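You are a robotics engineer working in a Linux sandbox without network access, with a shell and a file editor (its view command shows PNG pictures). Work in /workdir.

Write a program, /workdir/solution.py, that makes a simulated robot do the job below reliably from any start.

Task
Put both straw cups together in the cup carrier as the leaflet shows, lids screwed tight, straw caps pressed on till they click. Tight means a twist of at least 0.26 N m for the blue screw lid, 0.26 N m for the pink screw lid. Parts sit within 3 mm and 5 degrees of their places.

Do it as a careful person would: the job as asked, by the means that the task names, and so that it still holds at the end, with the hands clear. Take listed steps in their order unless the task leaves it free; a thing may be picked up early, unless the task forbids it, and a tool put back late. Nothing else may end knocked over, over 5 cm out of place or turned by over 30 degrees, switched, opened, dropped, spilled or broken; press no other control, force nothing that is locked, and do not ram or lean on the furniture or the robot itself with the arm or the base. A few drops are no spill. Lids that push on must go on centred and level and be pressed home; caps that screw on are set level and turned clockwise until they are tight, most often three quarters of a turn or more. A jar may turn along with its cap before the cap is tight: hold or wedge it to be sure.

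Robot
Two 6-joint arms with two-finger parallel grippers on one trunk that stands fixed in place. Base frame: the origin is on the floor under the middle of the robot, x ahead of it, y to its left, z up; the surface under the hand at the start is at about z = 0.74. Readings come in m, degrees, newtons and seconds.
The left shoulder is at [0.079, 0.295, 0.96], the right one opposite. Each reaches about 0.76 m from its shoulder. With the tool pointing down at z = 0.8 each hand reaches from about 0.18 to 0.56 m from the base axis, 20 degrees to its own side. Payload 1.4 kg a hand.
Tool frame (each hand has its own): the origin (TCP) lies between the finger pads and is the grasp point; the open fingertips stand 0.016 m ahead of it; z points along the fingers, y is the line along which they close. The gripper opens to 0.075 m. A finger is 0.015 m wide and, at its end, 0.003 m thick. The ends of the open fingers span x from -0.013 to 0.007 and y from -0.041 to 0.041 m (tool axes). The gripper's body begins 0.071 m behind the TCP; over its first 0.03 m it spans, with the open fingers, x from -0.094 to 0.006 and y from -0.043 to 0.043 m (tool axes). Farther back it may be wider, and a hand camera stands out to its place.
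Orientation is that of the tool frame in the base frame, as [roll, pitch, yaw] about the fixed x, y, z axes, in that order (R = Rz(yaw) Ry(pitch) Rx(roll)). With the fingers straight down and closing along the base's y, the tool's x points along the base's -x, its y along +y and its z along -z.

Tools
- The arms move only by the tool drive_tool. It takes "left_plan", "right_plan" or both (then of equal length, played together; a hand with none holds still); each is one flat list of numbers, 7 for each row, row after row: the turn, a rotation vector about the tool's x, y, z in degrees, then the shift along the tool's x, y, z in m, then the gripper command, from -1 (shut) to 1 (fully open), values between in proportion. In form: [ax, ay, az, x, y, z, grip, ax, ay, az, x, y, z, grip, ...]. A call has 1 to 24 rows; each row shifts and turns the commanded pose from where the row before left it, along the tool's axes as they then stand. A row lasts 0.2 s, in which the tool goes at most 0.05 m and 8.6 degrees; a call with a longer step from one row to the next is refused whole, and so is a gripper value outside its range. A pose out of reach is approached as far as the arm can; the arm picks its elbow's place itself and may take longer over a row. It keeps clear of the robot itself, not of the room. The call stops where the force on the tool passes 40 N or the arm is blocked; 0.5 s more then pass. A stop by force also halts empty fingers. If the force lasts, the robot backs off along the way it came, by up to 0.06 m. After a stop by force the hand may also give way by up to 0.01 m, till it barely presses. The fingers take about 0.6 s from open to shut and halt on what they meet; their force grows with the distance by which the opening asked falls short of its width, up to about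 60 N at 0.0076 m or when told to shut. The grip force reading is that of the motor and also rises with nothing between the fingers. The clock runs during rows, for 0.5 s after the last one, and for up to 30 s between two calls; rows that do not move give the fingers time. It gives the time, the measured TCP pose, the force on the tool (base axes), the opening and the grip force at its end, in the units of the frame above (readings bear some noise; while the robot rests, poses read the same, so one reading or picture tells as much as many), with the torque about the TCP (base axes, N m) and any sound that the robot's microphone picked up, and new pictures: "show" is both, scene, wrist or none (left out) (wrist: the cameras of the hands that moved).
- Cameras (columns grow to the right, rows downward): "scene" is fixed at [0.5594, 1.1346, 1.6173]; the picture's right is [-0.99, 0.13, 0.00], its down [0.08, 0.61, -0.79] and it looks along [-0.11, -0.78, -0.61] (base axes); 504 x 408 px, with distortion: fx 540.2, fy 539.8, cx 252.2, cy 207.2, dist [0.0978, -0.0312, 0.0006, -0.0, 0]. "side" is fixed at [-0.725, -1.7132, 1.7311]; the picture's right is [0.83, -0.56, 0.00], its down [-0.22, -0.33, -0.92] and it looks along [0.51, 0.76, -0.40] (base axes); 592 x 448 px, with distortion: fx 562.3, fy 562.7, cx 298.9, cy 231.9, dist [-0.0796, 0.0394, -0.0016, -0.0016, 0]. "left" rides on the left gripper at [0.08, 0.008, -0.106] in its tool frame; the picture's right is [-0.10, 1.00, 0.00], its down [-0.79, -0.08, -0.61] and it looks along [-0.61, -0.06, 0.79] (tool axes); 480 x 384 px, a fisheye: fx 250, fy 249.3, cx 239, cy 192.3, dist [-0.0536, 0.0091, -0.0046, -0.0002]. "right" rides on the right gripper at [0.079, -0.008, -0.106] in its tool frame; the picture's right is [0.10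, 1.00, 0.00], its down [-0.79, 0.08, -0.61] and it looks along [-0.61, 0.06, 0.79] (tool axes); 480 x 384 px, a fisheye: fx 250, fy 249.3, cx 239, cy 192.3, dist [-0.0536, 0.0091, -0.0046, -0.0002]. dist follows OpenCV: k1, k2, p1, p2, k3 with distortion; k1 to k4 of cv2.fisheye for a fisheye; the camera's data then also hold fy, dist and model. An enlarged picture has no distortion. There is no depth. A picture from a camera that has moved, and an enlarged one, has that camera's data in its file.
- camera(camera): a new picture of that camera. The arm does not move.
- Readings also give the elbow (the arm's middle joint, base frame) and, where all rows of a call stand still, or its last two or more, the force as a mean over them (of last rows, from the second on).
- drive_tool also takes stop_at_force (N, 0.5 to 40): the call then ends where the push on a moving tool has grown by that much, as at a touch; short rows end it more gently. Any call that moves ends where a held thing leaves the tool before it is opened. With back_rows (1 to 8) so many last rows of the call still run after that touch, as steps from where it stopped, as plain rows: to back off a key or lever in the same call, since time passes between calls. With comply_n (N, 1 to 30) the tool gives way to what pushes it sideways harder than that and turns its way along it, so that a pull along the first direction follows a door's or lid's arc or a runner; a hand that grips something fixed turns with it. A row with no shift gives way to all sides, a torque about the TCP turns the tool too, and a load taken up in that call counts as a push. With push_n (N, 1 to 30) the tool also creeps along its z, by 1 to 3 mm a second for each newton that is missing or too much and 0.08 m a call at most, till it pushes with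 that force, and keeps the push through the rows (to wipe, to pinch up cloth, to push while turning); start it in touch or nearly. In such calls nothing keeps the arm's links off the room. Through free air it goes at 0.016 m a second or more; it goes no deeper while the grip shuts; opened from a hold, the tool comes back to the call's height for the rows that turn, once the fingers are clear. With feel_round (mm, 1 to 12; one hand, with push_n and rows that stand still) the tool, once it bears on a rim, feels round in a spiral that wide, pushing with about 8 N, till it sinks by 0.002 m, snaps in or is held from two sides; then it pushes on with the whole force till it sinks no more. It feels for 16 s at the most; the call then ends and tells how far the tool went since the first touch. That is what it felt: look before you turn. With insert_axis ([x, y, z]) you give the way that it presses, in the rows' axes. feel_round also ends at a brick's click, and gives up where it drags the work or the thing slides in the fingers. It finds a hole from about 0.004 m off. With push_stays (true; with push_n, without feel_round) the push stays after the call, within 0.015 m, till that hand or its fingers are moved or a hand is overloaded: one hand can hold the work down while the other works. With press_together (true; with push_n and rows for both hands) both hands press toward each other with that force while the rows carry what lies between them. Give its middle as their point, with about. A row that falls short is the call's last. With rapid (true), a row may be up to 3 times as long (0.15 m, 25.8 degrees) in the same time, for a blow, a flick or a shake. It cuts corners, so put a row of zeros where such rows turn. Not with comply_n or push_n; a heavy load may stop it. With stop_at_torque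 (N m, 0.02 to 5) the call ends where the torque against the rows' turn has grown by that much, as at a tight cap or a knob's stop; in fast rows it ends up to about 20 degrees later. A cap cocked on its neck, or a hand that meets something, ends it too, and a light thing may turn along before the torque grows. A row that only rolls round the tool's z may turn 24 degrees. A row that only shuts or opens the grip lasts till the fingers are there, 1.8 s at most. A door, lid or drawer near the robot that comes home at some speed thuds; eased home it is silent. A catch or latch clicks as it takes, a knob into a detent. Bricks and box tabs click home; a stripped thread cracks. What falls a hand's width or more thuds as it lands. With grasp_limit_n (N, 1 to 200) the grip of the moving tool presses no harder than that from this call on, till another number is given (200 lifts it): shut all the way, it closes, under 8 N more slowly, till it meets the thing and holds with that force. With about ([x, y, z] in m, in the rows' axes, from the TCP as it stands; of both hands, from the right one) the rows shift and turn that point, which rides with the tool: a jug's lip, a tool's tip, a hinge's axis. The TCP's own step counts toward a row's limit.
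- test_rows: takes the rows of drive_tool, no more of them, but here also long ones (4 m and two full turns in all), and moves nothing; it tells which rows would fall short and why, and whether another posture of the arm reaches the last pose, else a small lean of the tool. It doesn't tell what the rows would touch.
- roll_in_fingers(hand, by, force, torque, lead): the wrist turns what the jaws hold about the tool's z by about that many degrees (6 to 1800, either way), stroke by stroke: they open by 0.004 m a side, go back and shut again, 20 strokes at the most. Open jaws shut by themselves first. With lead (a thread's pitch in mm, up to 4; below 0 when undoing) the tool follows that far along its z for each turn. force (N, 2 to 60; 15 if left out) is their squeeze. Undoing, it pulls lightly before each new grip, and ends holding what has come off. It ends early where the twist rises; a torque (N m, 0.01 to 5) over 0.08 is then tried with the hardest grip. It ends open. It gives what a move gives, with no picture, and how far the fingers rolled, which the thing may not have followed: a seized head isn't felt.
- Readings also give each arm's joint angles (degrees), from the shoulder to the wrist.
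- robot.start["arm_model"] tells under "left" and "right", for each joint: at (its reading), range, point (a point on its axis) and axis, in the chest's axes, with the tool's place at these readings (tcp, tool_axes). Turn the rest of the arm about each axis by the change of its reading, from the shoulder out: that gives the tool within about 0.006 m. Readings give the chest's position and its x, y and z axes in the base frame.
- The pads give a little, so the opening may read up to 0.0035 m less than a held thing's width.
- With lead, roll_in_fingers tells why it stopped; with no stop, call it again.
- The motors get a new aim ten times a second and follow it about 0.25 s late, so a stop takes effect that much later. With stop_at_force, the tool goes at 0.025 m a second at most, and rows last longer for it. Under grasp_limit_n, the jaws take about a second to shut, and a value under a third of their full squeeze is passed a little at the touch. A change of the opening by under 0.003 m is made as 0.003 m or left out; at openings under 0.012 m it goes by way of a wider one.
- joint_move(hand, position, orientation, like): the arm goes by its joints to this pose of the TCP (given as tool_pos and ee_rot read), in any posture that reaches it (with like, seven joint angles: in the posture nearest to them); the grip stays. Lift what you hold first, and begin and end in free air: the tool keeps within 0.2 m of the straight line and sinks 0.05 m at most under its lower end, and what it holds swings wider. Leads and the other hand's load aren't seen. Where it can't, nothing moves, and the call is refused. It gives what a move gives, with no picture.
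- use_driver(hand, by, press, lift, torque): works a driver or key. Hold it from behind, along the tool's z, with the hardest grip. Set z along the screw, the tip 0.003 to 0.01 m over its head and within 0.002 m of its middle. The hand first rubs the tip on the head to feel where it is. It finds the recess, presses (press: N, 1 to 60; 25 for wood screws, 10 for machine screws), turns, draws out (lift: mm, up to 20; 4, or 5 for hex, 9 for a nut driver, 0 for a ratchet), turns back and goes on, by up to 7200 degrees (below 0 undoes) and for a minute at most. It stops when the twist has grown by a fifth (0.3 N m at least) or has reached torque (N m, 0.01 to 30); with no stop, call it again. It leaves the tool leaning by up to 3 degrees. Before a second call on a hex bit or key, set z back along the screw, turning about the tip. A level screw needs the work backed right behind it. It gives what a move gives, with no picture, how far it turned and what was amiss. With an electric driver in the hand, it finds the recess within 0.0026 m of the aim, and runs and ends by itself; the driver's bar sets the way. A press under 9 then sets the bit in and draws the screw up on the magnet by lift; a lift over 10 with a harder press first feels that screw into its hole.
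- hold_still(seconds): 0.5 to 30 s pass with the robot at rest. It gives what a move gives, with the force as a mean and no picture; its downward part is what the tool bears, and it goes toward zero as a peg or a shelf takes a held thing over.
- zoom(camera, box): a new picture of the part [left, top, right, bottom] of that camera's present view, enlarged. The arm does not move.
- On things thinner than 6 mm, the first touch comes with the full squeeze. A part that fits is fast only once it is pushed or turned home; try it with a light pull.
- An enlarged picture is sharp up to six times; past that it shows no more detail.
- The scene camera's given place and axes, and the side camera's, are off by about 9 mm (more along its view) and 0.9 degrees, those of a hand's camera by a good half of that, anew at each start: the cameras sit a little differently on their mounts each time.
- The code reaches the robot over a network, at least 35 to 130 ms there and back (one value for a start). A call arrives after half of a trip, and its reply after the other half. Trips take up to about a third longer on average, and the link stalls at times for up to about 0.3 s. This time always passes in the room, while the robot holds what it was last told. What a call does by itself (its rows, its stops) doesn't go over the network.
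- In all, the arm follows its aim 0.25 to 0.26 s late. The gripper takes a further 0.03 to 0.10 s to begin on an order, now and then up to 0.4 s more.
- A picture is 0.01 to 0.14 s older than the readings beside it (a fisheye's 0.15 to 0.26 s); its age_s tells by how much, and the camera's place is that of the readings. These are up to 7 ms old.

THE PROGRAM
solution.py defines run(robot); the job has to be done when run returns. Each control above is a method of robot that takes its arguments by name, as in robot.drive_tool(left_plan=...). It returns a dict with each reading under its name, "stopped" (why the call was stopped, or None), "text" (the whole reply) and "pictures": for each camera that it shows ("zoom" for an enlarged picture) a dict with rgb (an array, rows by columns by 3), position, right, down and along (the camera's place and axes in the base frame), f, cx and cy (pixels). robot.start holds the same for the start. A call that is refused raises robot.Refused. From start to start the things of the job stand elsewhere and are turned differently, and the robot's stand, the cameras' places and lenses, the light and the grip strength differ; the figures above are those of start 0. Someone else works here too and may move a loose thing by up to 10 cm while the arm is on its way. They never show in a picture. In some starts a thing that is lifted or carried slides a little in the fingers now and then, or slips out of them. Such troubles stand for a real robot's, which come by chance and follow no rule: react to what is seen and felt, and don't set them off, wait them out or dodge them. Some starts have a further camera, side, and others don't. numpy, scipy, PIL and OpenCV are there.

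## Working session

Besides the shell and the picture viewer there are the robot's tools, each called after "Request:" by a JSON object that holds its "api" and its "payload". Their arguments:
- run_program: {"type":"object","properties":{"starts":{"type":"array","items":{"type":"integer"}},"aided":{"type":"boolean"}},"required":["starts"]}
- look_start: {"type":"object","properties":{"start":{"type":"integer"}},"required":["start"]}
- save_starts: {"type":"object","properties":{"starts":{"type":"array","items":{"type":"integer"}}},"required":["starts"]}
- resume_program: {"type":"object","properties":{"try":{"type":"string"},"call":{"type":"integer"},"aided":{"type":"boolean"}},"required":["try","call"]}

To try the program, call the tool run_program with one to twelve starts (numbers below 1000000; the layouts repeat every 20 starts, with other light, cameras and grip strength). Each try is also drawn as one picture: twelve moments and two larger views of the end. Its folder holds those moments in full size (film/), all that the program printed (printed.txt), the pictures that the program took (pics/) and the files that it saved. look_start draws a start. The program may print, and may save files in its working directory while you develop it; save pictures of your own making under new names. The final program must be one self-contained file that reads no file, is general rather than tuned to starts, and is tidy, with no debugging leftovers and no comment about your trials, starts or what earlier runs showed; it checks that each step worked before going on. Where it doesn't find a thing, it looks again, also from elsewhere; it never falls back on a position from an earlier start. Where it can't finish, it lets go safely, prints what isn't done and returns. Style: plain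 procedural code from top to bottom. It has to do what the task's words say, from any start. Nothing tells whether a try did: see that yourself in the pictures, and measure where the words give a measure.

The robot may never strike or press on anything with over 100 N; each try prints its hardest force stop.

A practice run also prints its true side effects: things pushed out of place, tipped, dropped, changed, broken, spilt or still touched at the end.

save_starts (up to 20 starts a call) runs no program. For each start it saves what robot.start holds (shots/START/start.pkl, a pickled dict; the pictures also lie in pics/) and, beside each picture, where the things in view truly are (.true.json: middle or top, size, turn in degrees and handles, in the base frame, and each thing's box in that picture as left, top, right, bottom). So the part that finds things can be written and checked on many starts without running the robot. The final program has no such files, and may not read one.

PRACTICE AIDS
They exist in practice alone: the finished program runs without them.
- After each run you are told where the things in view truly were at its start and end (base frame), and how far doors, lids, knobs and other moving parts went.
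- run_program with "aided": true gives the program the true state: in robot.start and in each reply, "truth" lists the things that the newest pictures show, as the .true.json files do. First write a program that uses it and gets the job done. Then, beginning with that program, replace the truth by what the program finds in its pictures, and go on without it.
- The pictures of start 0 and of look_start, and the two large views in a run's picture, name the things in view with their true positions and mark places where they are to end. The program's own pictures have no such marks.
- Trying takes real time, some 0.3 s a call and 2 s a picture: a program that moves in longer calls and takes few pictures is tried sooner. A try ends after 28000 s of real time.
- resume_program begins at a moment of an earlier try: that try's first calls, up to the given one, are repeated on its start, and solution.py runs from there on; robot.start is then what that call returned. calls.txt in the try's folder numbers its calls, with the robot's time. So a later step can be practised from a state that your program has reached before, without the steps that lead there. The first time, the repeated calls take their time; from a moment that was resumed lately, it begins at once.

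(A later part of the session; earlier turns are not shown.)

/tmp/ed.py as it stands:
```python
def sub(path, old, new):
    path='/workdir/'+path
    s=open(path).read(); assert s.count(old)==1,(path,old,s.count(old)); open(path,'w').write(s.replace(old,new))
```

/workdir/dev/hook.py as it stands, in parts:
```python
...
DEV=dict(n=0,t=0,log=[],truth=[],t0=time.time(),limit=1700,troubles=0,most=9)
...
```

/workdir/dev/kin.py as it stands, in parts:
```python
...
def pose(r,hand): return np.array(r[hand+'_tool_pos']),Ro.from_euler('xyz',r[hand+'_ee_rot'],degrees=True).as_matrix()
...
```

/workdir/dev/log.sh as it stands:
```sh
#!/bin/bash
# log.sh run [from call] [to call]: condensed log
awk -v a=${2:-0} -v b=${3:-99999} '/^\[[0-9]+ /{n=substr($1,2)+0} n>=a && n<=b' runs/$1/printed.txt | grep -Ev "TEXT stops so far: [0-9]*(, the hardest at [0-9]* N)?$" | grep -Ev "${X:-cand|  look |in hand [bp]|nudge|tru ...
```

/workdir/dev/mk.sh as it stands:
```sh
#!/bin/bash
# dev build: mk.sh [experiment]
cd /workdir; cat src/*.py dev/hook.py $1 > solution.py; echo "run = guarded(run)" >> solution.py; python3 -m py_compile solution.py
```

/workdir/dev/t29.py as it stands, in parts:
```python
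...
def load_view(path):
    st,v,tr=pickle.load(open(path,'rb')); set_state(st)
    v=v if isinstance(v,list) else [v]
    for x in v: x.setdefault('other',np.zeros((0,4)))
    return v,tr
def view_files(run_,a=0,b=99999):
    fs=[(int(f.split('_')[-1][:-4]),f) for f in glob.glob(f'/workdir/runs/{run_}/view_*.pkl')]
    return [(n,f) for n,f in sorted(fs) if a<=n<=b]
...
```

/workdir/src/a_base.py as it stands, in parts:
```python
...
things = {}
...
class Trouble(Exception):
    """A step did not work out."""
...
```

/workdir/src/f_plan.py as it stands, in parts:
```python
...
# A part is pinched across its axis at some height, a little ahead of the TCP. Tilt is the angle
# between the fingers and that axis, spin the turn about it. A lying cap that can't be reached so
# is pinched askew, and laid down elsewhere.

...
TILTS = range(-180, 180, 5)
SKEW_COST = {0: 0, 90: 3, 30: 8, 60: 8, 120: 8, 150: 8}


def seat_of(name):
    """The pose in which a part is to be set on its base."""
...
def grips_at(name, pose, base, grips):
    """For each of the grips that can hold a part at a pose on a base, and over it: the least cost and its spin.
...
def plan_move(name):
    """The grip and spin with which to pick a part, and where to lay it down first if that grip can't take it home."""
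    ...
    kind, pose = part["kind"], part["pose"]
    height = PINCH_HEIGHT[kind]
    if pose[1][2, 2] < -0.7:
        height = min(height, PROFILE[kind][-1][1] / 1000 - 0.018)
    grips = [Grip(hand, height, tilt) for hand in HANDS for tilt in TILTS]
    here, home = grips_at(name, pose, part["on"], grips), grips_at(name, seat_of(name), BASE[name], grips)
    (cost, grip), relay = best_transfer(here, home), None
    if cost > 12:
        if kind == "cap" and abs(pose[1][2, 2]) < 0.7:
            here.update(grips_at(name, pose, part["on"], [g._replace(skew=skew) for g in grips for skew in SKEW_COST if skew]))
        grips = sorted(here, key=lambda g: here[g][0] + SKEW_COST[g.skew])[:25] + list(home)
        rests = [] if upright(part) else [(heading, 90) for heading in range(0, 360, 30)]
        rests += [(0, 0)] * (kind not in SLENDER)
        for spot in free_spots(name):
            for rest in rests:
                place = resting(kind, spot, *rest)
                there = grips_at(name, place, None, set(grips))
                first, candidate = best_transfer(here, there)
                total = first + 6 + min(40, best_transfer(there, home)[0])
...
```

```bash
cd /workdir; export OMP_NUM_THREADS=1 OPENBLAS_NUM_THREADS=1; cat > /tmp/p.py <<'EOF'
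exec(open('/tmp/ed.py').read())
sub('src/f_plan.py','''        if kind == "cap" and abs(pose[1][2, 2]) < 0.7:
            here.update(grips_at(name, pose, part["on"], [g._replace(skew=skew) for g in grips for skew in SKEW_COST if skew]))
''','''        if abs(pose[1][2, 2]) < 0.7:
            here.update(grips_at(name, pose, part["on"], [g._replace(**way) for g in grips for way in MAKESHIFTS.get(kind, [])]))
''')
sub('src/f_plan.py','''SKEW_COST = {0: 0, 90: 3, 30: 8, 60: 8, 120: 8, 150: 8}
''','''SKEW_COST = {0: 0, 90: 3, 30: 8, 60: 8, 120: 8, 150: 8}
MAKESHIFTS = {"cap": [dict(skew=skew) for skew in SKEW_COST if skew], "cup": [dict(height=0.03)],
              "straw": [dict(height=height) for height in (0.02, 0.055, 0.09)]}
''')
sub('src/f_plan.py','''A lying cap that can't be reached so
# is pinched askew, and laid down elsewhere.''','''A lying part that can't be reached so
# is pinched askew or at another height, and laid down elsewhere.''')
EOF
python3 /tmp/p.py; X=xxx dev/log.sh 029_start58 330 360 | grep -E "cand|plan|straw:" | tail -8; ls runs/029_start58/view_* | tail -3; cat > /tmp/a.py <<'EOF'
exec(open('/workdir/dev/t29.py').read())
V=True
n,f=view_files('029_start58')[-1]; vs,tr=load_view(f); print({k:(t['lost'],t['on']) for k,t in things.items() if 'straw' in k}, things['pink straw']['pose'][0],things['pink straw']['pose'][1][:,2],[t for t in tr if t['name']=='pink straw'])
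things['pink straw']['lost']=False
t=time.time(); print(plan_move('pink straw'),time.time()-t)
EOF
python3 /tmp/a.py | cut -c1-500; X=xxx dev/log.sh 026_start46 60 130 | grep -vE "look|cand|nudge" | tail -22
```

```text
[342 533s]    cand pink straw None [ 0.41 -0.06  0.74] [ 0. -0.  1.] 0.38 [32]
[345 539s]    cand pink straw None [ 0.55 -0.12  0.74] [0.24 0.97 0.02] 0.43 [104]
[348 545s]    cand pink straw None [ 0.55 -0.12  0.74] [0.26 0.96 0.02] 0.39 [214]
[351 551s]    cand pink straw None [ 0.55 -0.12  0.74] [0.25 0.97 0.02] 0.47 [104]
[354 557s]    cand pink straw None [ 0.55 -0.12  0.74] [0.26 0.96 0.02] 0.42 [214]
pink straw: no hand can move it
[359 570s]    cand pink straw None [ 0.55 -0.12  0.74] [0.27 0.96 0.02] 0.41 [214]
pink straw: no hand can move it
runs/029_start58/view_354.pkl
runs/029_start58/view_359.pkl
runs/029_start58/view_364.pkl
{'blue straw': (True, None), 'pink straw': (True, None)} [ 0.55 -0.12  0.74] [0.27 0.96 0.02] [{'name': 'pink straw', 'centre': [0.568, -0.048, 0.746], 'size': [0.014, 0.014, 0.13], 'yaw': 166.0, 'tilt': 89, 'foot_top_z': [0.736, 0.755]}]
plan pink straw 34.3 Grip(hand='right', height=0.09, tilt=120, skew=0) 0 [ 0.39 -0.17  0.74]
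(Grip(hand='right', height=0.09, tilt=120, skew=0), 0, (array([ 0.39, -0.17,  0.74]), array([[ 0.01,  0.87,  0.5 ],
       [-0.02,  0.5 , -0.87],
       [-1.  ,  0.  ,  0.02]]))) 1.1057226657867432
[75 101s] STATE pink bumper True
        truth pink bumper [0.296, -0.189] z0.745 yaw 123 t0
[75 101s] plan blue cup 2.1 'left', 0.066, tilt=45) -30 None
[81 113s]    missing {'blue basket': (array([35]), 0.2)}
[89 122s]    in hand blue cup 0.8 [165] 0 0
[92 125s]    in hand blue cup 0.76 [156] 0 -5
[92 125s] align blue cup [-0.77  8.7  17.05] 2.6
        truth cup carrier [0.319, -0.143] z0.74 yaw -121 t0 | blue bumper [0.349, -0.102] z0.745 yaw 72 t0 | blue cup [0.351, -0.0
[99 131s] align blue cup [ 0.45 -0.79  2.49] 0.3
        truth cup carrier [0.319, -0.143] z0.74 yaw -121 t0 | blue bumper [0.349, -0.102] z0.745 yaw 72 t0 | blue cup [0.35, -0.10
[103 134s] entering blue cup [ 0.95 -1.21 -4.05] [-0.8  1.6  1.6]
        truth cup carrier [0.319, -0.143] z0.74 yaw -121 t0 | blue bumper [0.349, -0.102] z0.745 yaw 72 t0 | blue cup [0.35, -0.10
[106 136s] entering blue cup [  1.52  -1.86 -13.08] [ 0.7 -1.4 -0.1]
        truth cup carrier [0.319, -0.143] z0.74 yaw -121 t0 | blue bumper [0.349, -0.102] z0.745 yaw 71 t0 | blue cup [0.35, -0.10
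[107 137s] down blue cup [ 1.76 -1.5   2.47] [-0.2 -0.4  2. ]
[111 140s] STATE blue cup False
        truth blue cup [0.349, -0.102] z0.749 yaw -101 t0
[111 140s] settled? blue cup [ 0.01 -0.23 -0.57] 0.3 0.3
[111 140s] STATE blue cup True
        truth blue cup [0.349, -0.102] z0.749 yaw -101 t0
[111 140s] plan pink cup 0.4 'right', 0.066, tilt=20) 0 None
pink cup: it has slipped out of the fingers
```

```bash
cd /workdir; cat > dev/e18.py <<'EOF'
_persist=persist
def persist(robot,name,step):
    if 'basket' in name: raise Trouble('dev stop')
    return _persist(robot,name,step)
DEV['limit']=420
EOF
dev/mk.sh dev/e18.py
```

```text
(no output)
```

Request:
{"api": "run_program", "payload": {"starts": [41,46], "aided": true}}

```text
start 41: the program ran to its end; ended at 177 s after 149 calls; force stops 0; side effects: none; picture: runs/032_start41/film.png
truly, at the start (base frame, m): cup carrier middle [0.406, 0.04, 0.748], turned -17.0 degrees; blue bumper middle [0.489, 0.303, 0.756], turned 67.0 degrees; blue cup middle [0.38, 0.373, 0.787], turned 87.0 degrees; fruit basket middle [0.535, 0.192, 0.779], turned 84.0 degrees; blue straw middle [0.599, 0.028, 0.81], turned 9.0 degrees; pink bumper middle [0.607, -0.158, 0.756], turned -136.0 degrees; pink cup middle [0.486, -0.137, 0.787], turned 23.0 degrees; fruit basket middle [0.606, -0.324, 0.779], turned 139.0 degrees; pink straw middle [0.608, -0.032, 0.81], turned 9.0 degrees; blue screw lid middle [0.631, 0.143, 0.755], turned -156.0 degrees; blue straw cap middle [0.531, 0.44, 0.749], turned 55.0 degrees; pink screw lid middle [0.294, -0.274, 0.755], turned -70.0 degrees; pink straw cap middle [0.446, -0.283, 0.749], turned 45.0 degrees; straw stand middle [0.603, -0.002, 0.76], turned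 -81.0 degrees
truly, at the end (base frame, m): cup carrier middle [0.405, 0.04, 0.748], turned -17.0 degrees; blue bumper middle [0.356, 0.06, 0.761], turned 37.0 degrees; blue cup middle [0.355, 0.059, 0.796], turned 42.0 degrees; fruit basket middle [0.535, 0.192, 0.779], turned 84.0 degrees; blue straw middle [0.599, 0.028, 0.81], turned 9.0 degrees; pink bumper middle [0.457, 0.029, 0.761], turned -122.0 degrees; pink cup middle [0.457, 0.029, 0.796], turned 53.0 degrees; fruit basket middle [0.606, -0.324, 0.779], turned 139.0 degrees; pink straw middle [0.608, -0.032, 0.81], turned 9.0 degrees; blue screw lid middle [0.631, 0.143, 0.755], turned -156.0 degrees; blue straw cap middle [0.531, 0.44, 0.749], turned 55.0 degrees; pink screw lid middle [0.294, -0.274, 0.755], turned -70.0 degrees; pink straw cap middle [0.446, -0.283, 0.749], turned 45.0 degrees; straw stand middle [0.603, -0.002, 0.76], turned -81.0 degrees; leaflet middle [0.802, -0.013, 0.873], turned -94.0 degrees
nd [-0.13  0.41  6.87]
        truth cup carrier [0.405, 0.04] z0.74 yaw -17 t0 | pink bumper [0.457, 0.029] z0.745 yaw -121 t0 | pink cup [0.459, 0.026] z0.792 yaw 52 t1
[134 166s]   look r innov [ 0.1 -0.  -0.1  0.5 -0.6  0.2] carrier:278/1.0 stand:110/0.9 bbasket:21/0.9 pcup:253/0.9 bbumper:60/0.7 bstraw:27/1.0 pbumper:118/0.7 pstraw:83/0.9 bcup:110/0.8 
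[134 166s] align pink cup [ 0.8  -0.69  4.77] 0.2 in hand [-0.13  0.41  6.87]
        truth cup carrier [0.405, 0.04] z0.74 yaw -17 t0 | pink bumper [0.457, 0.029] z0.745 yaw -121 t0 | pink cup [0.459, 0.029] z0.781 yaw 52 t1
[134 166s]    nudge [ 0.8  -0.69  4.77] [0.   0.   0.   0.   0.25 0.  ]
[137 167s]   look r innov [ 0.   0.1 -0.1  0.2 -0.  -0.4] carrier:280/1.0 stand:109/0.9 bbasket:23/1.0 pcup:252/0.9 bbumper:59/0.7 bstraw:27/1.0 pbumper:120/0.7 pstraw:83/0.9 bcup:110/0.8 
[137 167s] align pink cup [ 0.12 -0.41  3.79] 0.1 in hand [-0.12  0.41  6.87]
        truth cup carrier [0.405, 0.04] z0.74 yaw -17 t0 | pink bumper [0.457, 0.029] z0.745 yaw -121 t0 | pink cup [0.458, 0.029] z0.78 yaw 53 t1
[141 170s]   look r innov [ 0.  -0.   0.   0.2  0.1  0. ] carrier:286/1.0 stand:110/0.9 bbasket:39/0.9 pcup:246/0.8 bbumper:59/0.7 bstraw:23/1.0 pbumper:118/0.5 pstraw:83/0.9 bcup:110/0.7 
[141 170s] entering pink cup [-0.13  0.78 -4.48] [-1.7 -1.4  1.1]
        truth cup carrier [0.405, 0.04] z0.74 yaw -17 t0 | pink bumper [0.457, 0.028] z0.745 yaw -122 t0 | pink cup [0.457, 0.029] z0.771 yaw 53 t2
[144 172s]   look r innov [-0.   0.2  0.1  0.3  0.3  0.1] carrier:283/1.0 stand:111/0.9 bbasket:45/0.8 pcup:243/0.8 bbumper:59/0.7 bstraw:20/0.9 pbumper:120/0.6 pstraw:83/0.9 bcup:112/0.7 
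[144 172s] entering pink cup [  0.47   1.29 -12.71] [3.9 2.9 0.5]
        truth cup carrier [0.405, 0.04] z0.74 yaw -17 t0 | pink bumper [0.457, 0.029] z0.745 yaw -122 t0 | pink cup [0.458, 0.03] z0.764 yaw 52 t1
[145 174s] down pink cup [-0.63  0.51  1.25] [-1.1 -1.5  1.2]
[149 177s]   look r innov [ 0.   0.  -0.1 -0.2  0.3 -0.1] carrier:217/0.9 stand:116/0.9 bbasket:158/0.7 blid:108/0.8 bbumper:59/0.6 bstraw:24/1.0 pbumper:118/0.5 pstraw:83/0.9 bcup:110/0.8 pcup:349/0.8 
[149 177s] STATE pink cup False
        truth pink cup [0.457, 0.029] z0.749 yaw 53 t0
[149 177s] settled? pink cup [ 0.03  0.38 -0.41] 0.6 0.6
[149 177s] STATE pink cup True
        truth pink cup [0.457, 0.029] z0.749 yaw 53 t0
dev stop
Not done: blue basket, pink basket, blue lid, pink lid, blue straw, pink straw, blue cap, pink cap
[149 177s] real 855

start 46: the program ran to its end; ended at 194 s after 153 calls; force stops 0; side effects: none; picture: runs/032_start46/film.png
truly, at the start (base frame, m): cup carrier middle [0.32, -0.143, 0.748], turned -121.0 degrees; blue bumper middle [0.503, 0.133, 0.756], turned 116.0 degrees; blue cup middle [0.614, -0.022, 0.787], turned -85.0 degrees; fruit basket middle [0.304, 0.034, 0.779], turned -144.0 degrees; blue straw middle [0.532, -0.097, 0.81], turned 0.0 degrees; pink bumper middle [0.428, -0.318, 0.756], turned 32.0 degrees; pink cup middle [0.568, -0.269, 0.787], turned 7.0 degrees; fruit basket middle [0.467, -0.232, 0.779], turned -71.0 degrees; pink straw middle [0.532, -0.157, 0.81], turned 0.0 degrees; blue screw lid middle [0.41, 0.145, 0.755], turned 66.0 degrees; blue straw cap middle [0.59, 0.068, 0.749], turned -8.0 degrees; pink screw lid middle [0.613, -0.427, 0.755], turned 53.0 degrees; pink straw cap middle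 [0.487, -0.493, 0.749], turned -83.0 degrees; straw stand middle [0.532, -0.127, 0.76], turned -90.0 degrees
truly, at the end (base frame, m): cup carrier middle [0.32, -0.141, 0.748], turned -121.0 degrees; blue bumper middle [0.349, -0.097, 0.761], turned 76.0 degrees; blue cup middle [0.348, -0.097, 0.796], turned -100.0 degrees; fruit basket middle [0.304, 0.034, 0.779], turned -144.0 degrees; blue straw middle [0.532, -0.097, 0.81], turned 0.0 degrees; pink bumper middle [0.295, -0.189, 0.761], turned 122.0 degrees; pink cup middle [0.295, -0.189, 0.796], turned 66.0 degrees; fruit basket middle [0.467, -0.232, 0.779], turned -71.0 degrees; pink straw middle [0.532, -0.157, 0.81], turned 0.0 degrees; blue screw lid middle [0.41, 0.145, 0.755], turned 66.0 degrees; blue straw cap middle [0.59, 0.068, 0.749], turned -8.0 degrees; pink screw lid middle [0.613, -0.427, 0.755], turned 53.0 degrees; pink straw cap middle [0.487, -0.493, 0.749], turned -83.0 degrees; straw stand middle [0.532, -0.127, 0.76], turned -90.0 degrees
.7 
[134 178s]    in hand pink cup 0.84 [302] 0 0
[134 178s]   look r innov [-0.1 -0.3 -0.2  0.2 -3.   1.1] carrier:266/0.8 stand:65/0.8 bbasket:138/0.9 blid:65/0.6 pcup:301/0.9 pbumper:116/0.7 pstraw:83/0.9 
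[134 178s] align pink cup [-8.97 -5.21 16.32] 0.3 in hand [-1.06  0.29  9.22]
        truth cup carrier [0.32, -0.141] z0.74 yaw -121 t0 | pink bumper [0.296, -0.188] z0.745 yaw 122 t0 | pink cup [0.297, -0.19] z0.794 yaw 66 t1
[136 181s]    nudge [0.39 1.02 3.92] [0.   0.   0.27 0.   0.   0.73]
[137 182s]    nudge [-0.75 -0.35  1.63] [ 0.    0.   -0.18  0.    0.    0.  ]
[138 183s]    nudge [1.13 0.79 2.31] [0.   0.   0.   0.3  0.   0.27]
[141 184s]   look r innov [ 0.   0.2  0.1  0.1 -0.2  0.1] carrier:258/0.8 stand:64/0.8 bbasket:138/0.9 blid:73/0.8 pcup:331/0.8 pbumper:118/0.6 pstraw:83/0.9 bcup:49/0.7 
[141 184s] align pink cup [-0.38 -0.21  2.21] 0.3 in hand [-1.07  0.29  9.22]
        truth cup carrier [0.32, -0.141] z0.74 yaw -121 t0 | pink bumper [0.296, -0.188] z0.745 yaw 122 t0 | pink cup [0.297, -0.188] z0.779 yaw 67 t1
[145 187s]   look r innov [ 0.1  0.1  0.1  0.7 -0.2  0.2] carrier:193/0.8 stand:59/0.9 bbasket:138/0.9 blid:80/0.8 pcup:311/0.8 pbumper:102/0.5 pstraw:82/0.8 bcup:74/0.7 
[145 187s] entering pink cup [-1.87  0.62 -5.  ] [ 0.3 -0.3  0.7]
        truth cup carrier [0.32, -0.141] z0.74 yaw -121 t0 | pink bumper [0.295, -0.188] z0.744 yaw 122 t3 | pink cup [0.295, -0.188] z0.771 yaw 68 t3
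[148 189s]   look r innov [-0.   0.   0.4 -0.7  1.   0.3] carrier:234/0.8 stand:58/0.9 bbasket:120/0.9 blid:73/0.7 pcup:305/0.9 pbumper:118/0.5 pstraw:83/0.8 bcup:78/0.7 
[148 189s] entering pink cup [  0.91   0.54 -11.23] [ 2.7  1.5 -0.2]
        truth cup carrier [0.32, -0.141] z0.74 yaw -121 t0 | pink bumper [0.295, -0.189] z0.745 yaw 123 t0 | pink cup [0.296, -0.189] z0.766 yaw 67 t1
[149 191s] down pink cup [ 0.2   0.29 -0.21] [-0.5  0.2  3. ]
[153 194s]    missing {'pink basket': (array([41]), 0.24)}
[153 194s]   look r innov [ 0.   0.  -0.1 -0.1  0.4  0. ] carrier:294/0.8 stand:54/0.9 bbasket:136/0.9 blid:86/0.8 bbumper:14/0.1 pbumper:116/0.5 pstraw:48/0.9 bcup:187/0.6 pcup:342/0.8 
[153 194s] STATE pink cup False
        truth pink cup [0.295, -0.189] z0.749 yaw 66 t0
[153 194s] settled? pink cup [ 0.2   0.32 -0.81] 0.4 0.4
[153 194s] STATE pink cup True
        truth pink cup [0.295, -0.189] z0.749 yaw 66 t0
dev stop
Not done: blue basket, pink basket, blue lid, pink lid, blue straw, pink straw, blue cap, pink cap
[153 194s] real 944
```

```bash
cd /workdir; cp -r src src_v9; dev/mk.sh; cat dev/brief.sh; for r in runs/032*; do grep -c AMISS $r/printed.txt; grep -E "^(blue|pink) [a-z]+: " $r/printed.txt; done
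```

```text
#!/bin/bash
for r in "$@"; do echo == $r; X='cand|  look |in hand [bp]|nudge|truth|STATE|turned|stand by|align|entering|down|wring|press|stroke [0-9]{3} |screw|tightening|click|settled\? [a-z]* (bumper|cup|basket|lid)' W=110 /workdir/dev/log.sh $r; grep -E "^\[[0-9]+ [0-9]+s\] align" /workdir/runs/$r/printed.txt | awk '{k=$4" "$5; n[k]++} END{for(k in n) printf "%s:%d  ",k,n[k]; print ""}'; done
0
2
```

Request:
{"api": "run_program", "payload": {"starts": [60,64]}}

```text
start 60: the program ran to its end; ended at 951 s after 809 calls; force stops 0; side effects: none; picture: runs/033_start60/film.png
truly, at the start (base frame, m): cup carrier middle [0.38, -0.088, 0.748], turned 172.0 degrees; blue bumper middle [0.427, 0.312, 0.756], turned 15.0 degrees; blue cup middle [0.524, 0.31, 0.787], turned -95.0 degrees; fruit basket middle [0.603, 0.244, 0.779], turned -90.0 degrees; blue straw middle [0.591, 0.023, 0.81], turned 10.0 degrees; pink bumper middle [0.591, -0.183, 0.756], turned -31.0 degrees; pink cup middle [0.488, 0.089, 0.787], turned -71.0 degrees; fruit basket middle [0.548, -0.292, 0.779], turned -79.0 degrees; pink straw middle [0.601, -0.037, 0.81], turned 10.0 degrees; blue screw lid middle [0.594, 0.437, 0.755], turned -153.0 degrees; blue straw cap middle [0.314, 0.149, 0.749], turned 17.0 degrees; pink screw lid middle [0.396, -0.393, 0.755], turned -80.0 degrees; pink straw cap middle [0.412, 0.016, 0.749], turned -76.0 degrees; straw stand middle [0.596, -0.007, 0.76], turned -80.0 degrees
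truly, at the end (base frame, m): cup carrier middle [0.379, -0.089, 0.748], turned 172.0 degrees; blue bumper middle [0.428, -0.099, 0.761], turned -55.0 degrees; blue cup middle [0.428, -0.099, 0.796], turned 95.0 degrees; fruit basket middle [0.428, -0.098, 0.812], turned 102.0 degrees; blue straw middle [0.427, -0.099, 0.842], turned -1.0 degrees; pink bumper middle [0.328, -0.085, 0.761], turned -20.0 degrees; pink cup middle [0.328, -0.085, 0.796], turned 132.0 degrees; fruit basket middle [0.328, -0.086, 0.812], turned -161.0 degrees; pink straw middle [0.328, -0.086, 0.842], turned -1.0 degrees; blue screw lid middle [0.428, -0.099, 0.846], turned -76.0 degrees; blue straw cap middle [0.427, -0.099, 0.903], turned 137.0 degrees; pink screw lid middle [0.328, -0.085, 0.846], turned 132.0 degrees; pink straw cap middle [0.328, -0.086, 0.903], turned 81.0 degrees
 0.9 2.2
[775 902s] click Grip(hand='right', height=0.013, tilt=5, skew=0) (0.035485190256321054, 45)
[780 916s]   look r innov [-0.5 -0.1  0.1 -0.8 -0.5 -1.4] carrier:274/0.9 stand:33/0.6 bbumper:98/0.4 pbumper:102/0.6 bcup:116/0.8 pcup:42/0.2 blid:117/0.9 plid:176/0.8 pstraw:12/0.9 bcap:28/1.0 pcap:53/0.9 
[782 918s]   look r innov [-0.  -0.4  0.2 -0.3  0.4 -0.3] carrier:177/1.0 stand:20/0.1 bbumper:58/0.3 pbumper:53/0.4 bcup:13/0.2 blid:66/0.9 plid:73/0.8 bcap:19/0.9 pcap:22/1.0 
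[785 926s] stand by left 62 (15.5, 0.34, 55, 82)
[789 926s]    in hand pink cap 0.9 [21] 0 0
[789 926s]   look r innov [ 0.   0.1 -0.2  1.  -0.4  0.8] carrier:208/0.8 stand:29/0.4 bbumper:68/0.4 pbumper:53/0.3 bcup:15/0.3 blid:78/1.0 plid:133/0.8 bstraw:10/0.9 pstraw:16/0.9 bcap:29/1.0 pcap:21/0.9 
[789 926s]   look l innov [-0.1 -0.2  0.8 -1.8  1.5  1. ] carrier:167/0.8 stand:66/0.7 bbumper:82/0.5 pbumper:59/0.4 bcup:93/0.8 pcup:44/0.7 blid:104/1.0 plid:181/0.9 bstraw:13/0.7 pstraw:32/0.8 bcap:22/0.3 pcap:17/0.9 
[789 926s] align pink cap [-0.47  2.   -0.64] 2.5 in hand [-1.93  0.42  7.33]
[790 928s]    nudge [-0.29 -1.24  5.36] [ 0.    0.    0.   -0.21  0.24  0.  ]
[791 929s]    nudge [ 0.16 -0.52  6.2 ] [ 0.    0.    0.   -0.04  0.15  0.  ]
[792 930s]    nudge [ 0.16 -0.52  6.2 ] [ 0.    0.    0.   -0.04  0.15  0.  ]
[797 931s]   look r innov [-0.   0.1 -0.   0.3 -0.3 -0.1] carrier:205/0.9 stand:36/0.7 bbumper:59/0.3 pbumper:54/0.3 bcup:15/0.2 blid:77/0.9 plid:137/0.8 bstraw:10/1.0 pstraw:27/0.5 bcap:29/1.0 pcap:21/1.0 
[797 931s]   look l innov [-0.   0.   0.1 -1.3 -0.1 -0.7] carrier:176/0.8 stand:66/0.7 bbumper:81/0.5 pbumper:60/0.5 bcup:86/0.7 pcup:46/0.7 blid:100/1.0 plid:181/1.0 bstraw:14/1.0 pstraw:59/0.9 bcap:28/1.0 pcap:22/0.9 
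[797 931s] align pink cap [ 0.03 -0.54  5.58] 0.4 in hand [-1.98  0.43  7.32]
[799 936s]    press 12 [ 0.6 -0.3  9.9]
[800 937s]    TEXT heard: snap
[800 937s]    press 20 [-0.9 -0.3 17.9]
[807 942s]   look r innov [ 0.  -0.1 -0.   0.1  0.   0.4] carrier:204/0.9 stand:45/0.6 bbumper:59/0.3 pbumper:52/0.5 bcup:11/0.3 blid:78/0.9 plid:134/0.8 bcap:29/1.0 pcap:55/0.9 
[807 942s]   look l innov [ 0.1 -0.   0.1 -0.8  0.4  0.8] carrier:165/0.8 stand:65/0.7 bbumper:65/0.4 pbumper:59/0.5 bcup:70/0.6 pcup:19/0.7 blid:107/0.9 plid:163/0.9 bstraw:13/1.0 pstraw:31/0.9 bcap:28/1.0 pcap:71/0.9 
[807 942s] STATE pink cap False
[807 942s] settled? pink cap [ 0.06  0.05 -0.06] 0.0 0.4
[807 942s] STATE pink cap True
Both cups are together.
[809 951s] real 4790

start 64: the program ran to its end; ended at 870 s after 733 calls; force stops 0; side effects: none; picture: runs/033_start64/film.png
truly, at the start (base frame, m): cup carrier middle [0.31, -0.115, 0.748], turned -76.0 degrees; blue bumper middle [0.557, 0.044, 0.756], turned -40.0 degrees; blue cup middle [0.495, 0.16, 0.787], turned 47.0 degrees; fruit basket middle [0.357, 0.058, 0.779], turned 23.0 degrees; blue straw middle [0.461, -0.091, 0.81], turned -24.0 degrees; pink bumper middle [0.489, -0.531, 0.756], turned -108.0 degrees; pink cup middle [0.496, -0.353, 0.787], turned -47.0 degrees; fruit basket middle [0.565, -0.202, 0.779], turned -106.0 degrees; pink straw middle [0.437, -0.146, 0.81], turned -24.0 degrees; blue screw lid middle [0.481, 0.332, 0.755], turned -152.0 degrees; blue straw cap middle [0.333, 0.125, 0.749], turned 173.0 degrees; pink screw lid middle [0.341, -0.284, 0.755], turned 74.0 degrees; pink straw cap middle [0.457, -0.275, 0.749], turned -161.0 degrees; straw stand middle [0.449,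 -0.119, 0.76], turned -114.0 degrees
truly, at the end (base frame, m): cup carrier middle [0.31, -0.115, 0.748], turned -77.0 degrees; blue bumper middle [0.299, -0.064, 0.761], turned -91.0 degrees; blue cup middle [0.299, -0.064, 0.796], turned -122.0 degrees; fruit basket middle [0.325, -0.166, 0.812], turned -104.0 degrees; blue straw middle [0.3, -0.065, 0.842], turned -3.0 degrees; pink bumper middle [0.326, -0.166, 0.761], turned -80.0 degrees; pink cup middle [0.326, -0.166, 0.796], turned -141.0 degrees; fruit basket middle [0.299, -0.064, 0.812], turned 158.0 degrees; pink straw middle [0.325, -0.166, 0.842], turned -11.0 degrees; blue screw lid middle [0.299, -0.064, 0.846], turned -74.0 degrees; blue straw cap middle [0.299, -0.064, 0.903], turned 123.0 degrees; pink screw lid middle [0.326, -0.166, 0.846], turned -163.0 degrees; pink straw cap middle [0.326, -0.166, 0.903], turned -107.0 degrees
0.  ]
[698 830s]    nudge [1.45 0.22 4.86] [ 0.    0.    0.29  0.    0.   -0.47]
[706 835s]   look r innov [-0.1  0.   0.1  0.5 -0.6  0.2] carrier:234/1.0 stand:117/0.8 bbumper:59/0.3 pbumper:55/0.4 bcup:11/0.4 blid:76/0.9 plid:111/0.6 bcap:29/1.0 pcap:58/0.7 
[706 835s]   look l innov [-0.1  0.1 -0.  -1.   1.9  2.1] carrier:12/0.7 stand:49/1.0 pcup:19/0.8 plid:136/0.9 pstraw:42/0.9 bcap:30/0.9 pcap:75/0.9 
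[706 835s] STATE pink cap False
[706 835s] settled? pink cap [-0.07  0.05  0.2 ] 0.0 8.4
[706 835s] click Grip(hand='right', height=0.013, tilt=5, skew=0) (0.010933064092644029, 30)
[710 843s]   look r innov [ 0.   0.  -0.2  0.2 -0.9 -0.1] carrier:286/0.9 stand:141/0.9 bbumper:91/0.5 pbumper:93/0.4 bcup:66/0.7 pcup:99/1.0 blid:105/0.9 plid:169/0.8 bcap:30/1.0 pcap:56/0.8 
[712 845s]   look r innov [ 0.1 -0.1  0.   0.6 -0.5 -0.1] carrier:235/1.0 stand:63/0.8 bbumper:60/0.3 pbumper:58/0.3 bcup:16/0.2 blid:80/1.0 plid:73/0.9 bstraw:13/1.0 bcap:33/1.0 pcap:23/0.7 
[715 853s] stand by left 60 (15.5, 0.34, 55, 86)
[719 853s]    in hand pink cap 0.88 [24] 0 0
[719 853s]   look r innov [ 0.   0.   0.2  0.1  0.2 -0.5] carrier:235/1.0 stand:58/0.9 bbumper:57/0.4 pbumper:58/0.4 bcup:16/0.1 pcup:10/0.5 blid:79/0.9 plid:128/0.8 bstraw:13/1.0 bcap:34/0.9 pcap:24/0.9 
[719 853s]   look l innov [ 0.1 -0.   0.1  0.2  1.4 -0. ] carrier:102/0.9 stand:59/0.9 pbumper:46/0.5 pcup:39/0.6 blid:28/1.0 plid:179/0.9 pstraw:32/0.9 bcap:34/0.9 pcap:35/0.9 
[719 853s] align pink cap [-4.81 -0.88 -2.09] 8.7 in hand [-1.13  0.45 11.73]
[724 855s]   look r innov [ 0.1 -0.2  0.2 -0.2  0.3  0. ] carrier:236/1.0 stand:51/0.8 bbumper:59/0.3 pbumper:57/0.4 bcup:14/0.1 blid:78/0.9 plid:129/0.8 pstraw:27/0.4 bcap:29/1.0 pcap:24/0.9 
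[724 855s]   look l innov [-0.1 -0.  -0.  -0.4  0.2 -0.3] carrier:101/0.9 stand:59/1.0 pbumper:47/0.5 pcup:39/0.6 blid:27/1.0 plid:176/0.9 pstraw:42/0.6 bcap:33/0.9 pcap:30/0.8 
[724 855s] align pink cap [0.08 0.21 2.24] 0.2 in hand [-1.15  0.45 11.73]
[731 860s]   look r innov [ 0.   0.   0.1 -0.5  0.2 -0. ] carrier:238/1.0 stand:93/0.9 bbumper:59/0.3 pbumper:54/0.4 bcup:11/0.3 blid:77/0.9 plid:137/0.7 bcap:28/1.0 pcap:53/0.8 
[731 860s]   look l innov [ 0.   0.  -0.1 -0.   0.5  0.5] carrier:92/0.8 stand:57/1.0 pbumper:45/0.5 pcup:19/0.8 blid:23/1.0 plid:161/1.0 pstraw:31/1.0 bcap:23/1.0 pcap:72/0.9 
[731 860s] STATE pink cap False
[731 860s] settled? pink cap [-0.11 -0.05 -0.04] 0.0 0.7
[731 860s] STATE pink cap True
Both cups are together.
[733 870s] real 4793
```

```bash
cd /workdir; ls; ls runs | tail -8; cat dev/brief.sh; dev/brief.sh 033_start60 033_start64 | cut -c1-220 | head -150
```

```text
__pycache__
all.txt
dev
pics
runs
shots
solution.py
src
src_v1
src_v2
src_v3
src_v4
src_v5
src_v6
src_v7
src_v8
src_v9
start0
v
029_start41
029_start58
030_start41
031_start41
032_start41
032_start46
033_start60
033_start64
#!/bin/bash
for r in "$@"; do echo == $r; X='cand|  look |in hand [bp]|nudge|truth|STATE|turned|stand by|align|entering|down|wring|press|stroke [0-9]{3} |screw|tightening|click|settled\? [a-z]* (bumper|cup|basket|lid)' W=110 /workdir/dev/log.sh $r; grep -E "^\[[0-9]+ [0-9]+s\] align" /workdir/runs/$r/printed.txt | awk '{k=$4" "$5; n[k]++} END{for(k in n) printf "%s:%d  ",k,n[k]; print ""}'; done
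== 033_start60
[15 13s] plan blue bumper 0.4 'left', 0.025, tilt=25) 0 None
[50 73s] plan pink bumper 0.3 'right', 0.025, tilt=20) 15 None
[76 104s] plan blue cup 0.5 'left', 0.066, tilt=25) 0 None
[117 147s] plan pink cup 0.0 'left', 0.066, tilt=15) -30 None
[162 190s] plan blue basket 1.0 'left', 0.075, tilt=35) 0 None
[199 229s] plan pink basket 0.0 'right', 0.075, tilt=15) 0 None
[241 274s] plan blue lid 3.2 'left', 0.012, tilt=30) 15 None
[334 421s] stroke 5 0.63
[341 433s] plan pink lid 2.7 'right', 0.012, tilt=-10) -15 None
[428 562s] stroke 5 0.54
[435 574s] plan blue straw 2.0 'left', 0.1262, tilt=45) -30 None
[499 623s] settled? blue straw [-0.02 -0.54  0.19] 0.6 0.6
[499 623s] plan pink straw 2.2 'right', 0.1262, tilt=45) 45 None
[572 686s] settled? pink straw [0.4  0.06 0.22] 0.2 0.2
[577 700s] plan blue cap 9.9 'left', 0.015, tilt=-100) -180 [0.34 0.11 0.75]
[602 732s] plan blue cap 3.1 'left', 0.015, tilt=55) 0 None
[668 791s] settled? blue cap [-0.42  0.15  0.93] 1.5 3.1
[701 831s]    TEXT heard: snap
[708 835s] settled? blue cap [-0.01 -0.04 -0.07] 0.0 0.3
[713 848s] plan pink cap 4.7 'left', 0.015, tilt=-50) -180 None
[775 902s] settled? pink cap [0.43 0.02 0.97] 0.9 2.2
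[800 937s]    TEXT heard: snap
[807 942s] settled? pink cap [ 0.06  0.05 -0.06] 0.0 0.4
Both cups are together.
[809 951s] real 4790
pink straw:5  pink basket:4  blue lid:3  blue bumper:3  pink bumper:2  pink cap:7  blue cup:4  blue straw:3  pink lid:4  blue cap:8  blue basket:3  pink cup:4  
== 033_start64
[15 14s] plan blue bumper 0.4 'left', 0.025, tilt=25) -30 None
[21 48s]    missing {'blue basket': (array([64]), 0.27)}
[42 67s] plan pink bumper 0.0 'right', 0.025, tilt=10) -30 None
[70 100s] plan blue cup 0.0 'left', 0.066, tilt=10) -15 None
[98 132s] plan pink cup 0.0 'right', 0.066, tilt=10) 0 None
[128 165s] plan blue basket 0.2 'right', 0.075, tilt=20) 15 None
[157 197s] plan pink basket 0.0 'right', 0.075, tilt=10) 45 None
[187 228s] plan blue lid 2.6 'left', 0.012, tilt=10) 0 None
[267 365s] stroke 5 0.58
[274 377s] plan pink lid 2.5 'right', 0.012, tilt=-10) 0 None
[351 502s] stroke 5 0.59
[358 514s] plan blue straw 0.0 'right', 0.1262, tilt=15) 30 None
[420 560s] settled? blue straw [-0.84 -0.07 -0.03] 0.2 0.2
[420 560s] plan pink straw 0.0 'right', 0.1262, tilt=10) 15 None
[484 611s] settled? pink straw [-0.56 -0.13 -0.25] 0.7 0.7
[489 623s] plan blue cap 2.7 'left', 0.015, tilt=65) 0 None
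[528 660s] settled? blue cap [-0.19 -0.46  0.97] 0.9 0.3
[552 693s]    TEXT heard: snap
[559 697s] settled? blue cap [-0.    0.06 -0.06] 0.0 1.2
[563 705s] plan pink cap 7.0 'right', 0.015, tilt=75) 0 None
[624 758s] settled? pink cap [-0.18  0.37  1.05] 0.9 1.7
[647 788s]    TEXT heard: snap
[654 792s] settled? pink cap [-0.05 -0.02 -0.06] 0.0 2.6
[706 835s] settled? pink cap [-0.07  0.05  0.2 ] 0.0 8.4
[731 860s] settled? pink cap [-0.11 -0.05 -0.04] 0.0 0.7
Both cups are together.
[733 870s] real 4793
pink straw:3  pink basket:2  blue lid:2  blue bumper:2  pink bumper:2  pink cap:14  blue cup:2  blue straw:3  pink lid:2  blue cap:4  blue basket:2  pink cup:2  
```

```bash
cd /workdir; ls runs/033_start60 | head -20; ls runs/033_start60/*.png; cat dev/final.sh; cat dev/log.sh; tail -12 runs/033_start60/printed.txt | cut -c1-200; grep -c AMISS runs/033_start6*/printed.txt
```

```text
calls.txt
film
film.png
log.pkl
pics
printed.txt
solution.py
state_117.pkl
state_15.pkl
state_162.pkl
state_199.pkl
state_241.pkl
state_278.pkl
state_314.pkl
state_341.pkl
state_377.pkl
state_409.pkl
state_435.pkl
state_499.pkl
state_50.pkl
runs/033_start60/film.png
#!/bin/bash
cd /workdir; python3 - <<'P'
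import glob,re
s=''.join(open(f).read() for f in sorted(glob.glob('src/*.py')))
s=re.sub(r'\n *if [^\n]*:\n *trace\([^\n]*(?=\n {4}\S)','',s) if False else s
s=''.join(l for l in s.splitlines(True) if not l.lstrip().startswith('trace(') and not l.rstrip().endswith('# dev'))
open('solution.py','w').write(s.rstrip('\n')+'\n')
P
python3 -m py_compile solution.py; python3 -m pyflakes solution.py 2>/dev/null; wc solution.py
#!/bin/bash
# log.sh run [from call] [to call]: condensed log
awk -v a=${2:-0} -v b=${3:-99999} '/^\[[0-9]+ /{n=substr($1,2)+0} n>=a && n<=b' runs/$1/printed.txt | grep -Ev "TEXT stops so far: [0-9]*(, the hardest at [0-9]* N)?$" | grep -Ev "${X:-cand|  look |in hand [bp]|nudge|truth|STATE|turned|missing|stand by}" | sed 's/ in hand \[.*//; s/Grip(hand=//g; s/height=//g; s/, skew=0//g' | cut -c1-${W:-130}
[797 931s]   look l innov [-0.   0.   0.1 -1.3 -0.1 -0.7] carrier:176/0.8 stand:66/0.7 bbumper:81/0.5 pbumper:60/0.5 bcup:86/0.7 pcup:46/0.7 blid:100/1.0 plid:181/1.0 bstraw:14/1.0 pstraw:59/0.9 bcap:
[797 931s] align pink cap [ 0.03 -0.54  5.58] 0.4 in hand [-1.98  0.43  7.32]
[799 936s]    press 12 [ 0.6 -0.3  9.9]
[800 937s]    TEXT heard: snap
[800 937s]    press 20 [-0.9 -0.3 17.9]
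[807 942s]   look r innov [ 0.  -0.1 -0.   0.1  0.   0.4] carrier:204/0.9 stand:45/0.6 bbumper:59/0.3 pbumper:52/0.5 bcup:11/0.3 blid:78/0.9 plid:134/0.8 bcap:29/1.0 pcap:55/0.9 
[807 942s]   look l innov [ 0.1 -0.   0.1 -0.8  0.4  0.8] carrier:165/0.8 stand:65/0.7 bbumper:65/0.4 pbumper:59/0.5 bcup:70/0.6 pcup:19/0.7 blid:107/0.9 plid:163/0.9 bstraw:13/1.0 pstraw:31/0.9 bcap:
[807 942s] STATE pink cap False
[807 942s] settled? pink cap [ 0.06  0.05 -0.06] 0.0 0.4
[807 942s] STATE pink cap True
Both cups are together.
[809 951s] real 4790
runs/033_start60/printed.txt:0
runs/033_start64/printed.txt:0
```

```bash
cd /workdir; cat src/h_job.py
```

```text
# ---------------------------------------------------------------- the job

def recover(robot, name):
    """After a trouble, free the fingers unless they carry the part, and take the hands up."""
    part = things[name]
    for hand in HANDS:
        if arms[hand]["watching"]:
            park(robot, hand)
    if part["held"] and not part["on"]:
        lift_out(robot, name)
        check_hold(robot, name)
        return
    if part["held"]:
        let_go(robot, name, opening(part["kind"]))
    heights = {hand: true_pose(hand)[0][2] - TABLE for hand in HANDS}
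    low = sorted((hand for hand in HANDS if heights[hand] < 0.21), key=heights.get)
    for hand in low[::-1]:
        set_gap(robot, hand, max(arms[hand]["gap"], opening(part["kind"])))
        rise(robot, hand, max(0.04, 0.13 - heights[hand]))
        if hand != low[0]:
            park(robot, hand)


def advance(robot, name, stuck):
    """Do the next thing that a part needs. Returns whether it needs nothing more."""
    part = things[name]
    for other in (stack_under(BASE[name]) + stack_under(name))[::-1]:
        if things[other]["lost"] or other == name and not part["held"] and not upright(part):
            find(robot, other)
    if part["held"]:
        (put_aside if stuck else insert)(robot, name)
        return False
    for other, thing in things.items():
        if thing["lost"] and not thing.get("sought") and other != "leaflet":
            thing["sought"] = True
            find(robot, other)
    part["home"] = settled(name)
    if not part["home"]:
        grip, spin, relay = plan_move(name)
        pick(robot, name, grip, spin)
        heard.clear()
        if relay:
            set_down(robot, name, [relay])
        else:
            insert(robot, name)
    elif part["kind"] == "lid" and part["turned"] < FREE_TURNING:
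        screw(robot, name)
    elif part["kind"] == "lid" and not part.get("tight"):
        plan, neighbour = plan_tightening(name), f"{COLOURS[1 - COLOURS.index(part['colour'])]} cup"
        if plan:
            tighten(robot, name, *plan)
        elif not things[neighbour]["home"] or not persist(robot, neighbour, clear_away):
            raise Trouble("there is no room for both hands")
    elif part["kind"] == "cap" and (not snapped() or angle(part["pose"][1][:, 2], UP) > 1.4 + 0.3 * part["pressed"]):
        click(robot, name)
    else:
        return True
    return False


def clear_away(robot, name, stuck):
    """Do the next thing to stand a cup aside, with what is in it. Returns whether it stands aside."""
    cup = things[name]
    cup["home"] = False
    if cup["held"]:
        put_aside(robot, name)
    elif cup["lost"]:
        find(robot, name)
    elif cup["on"] and not stuck:
        pick(robot, name, *plan_move(name)[:2])
    return not cup["on"] and not cup["held"]


def persist(robot, name, step):
    """Repeat a step with a part till it is done, starting afresh after each trouble. Returns whether that worked."""
    troubles = 0
    for _ in range(14):
        try:
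            if troubles:
                recover(robot, name)
            done, troubles = step(robot, name, troubles >= 3), 0
            trace("STATE", name, done)
            if done:
                return True
        except (Trouble, robot.Refused, np.linalg.LinAlgError) as trouble:
            print(f"{name}: {trouble}")
            troubles += 1
            if troubles == 6:
                break
    with suppress(Trouble, robot.Refused):
        recover(robot, name)
        if things[name]["held"]:
            put_aside(robot, name)
    with suppress(Trouble, robot.Refused):
        if things[name]["held"]:
            things[name]["lost"] = True
            let_go(robot, name, WIDE_OPEN)
    return False


def run(robot):
    for hand in HANDS:
        q = joints_read(robot.start, hand)
        arms[hand] = dict(q=q, aim=q + SAG, lag=np.zeros(6), travel=np.zeros(6), gap=WIDE_OPEN, grip=1.0,
                          mount=nominal_mount(hand), watching=False)
        arms[hand]["told"] = told_mount(hand, robot.start["pictures"][hand])
    parts, done = [f"{colour} {kind}" for kind in PROFILE for colour in COLOURS], []
    try:
        survey(robot)
        trace("STATE", "surveyed")
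        for name in parts:
            if BASE[name] in ["carrier", *done] and persist(robot, name, advance):
                done.append(name)
            done = [other for other in done if things[other]["home"] or persist(robot, other, advance)]
        for hand in HANDS:
            park(robot, hand)
    except (Trouble, robot.Refused) as trouble:
        print(trouble)
    undone = [name for name in parts if name not in done]
    print("Not done: " + ", ".join(undone) if undone else "Both cups are together.")
```

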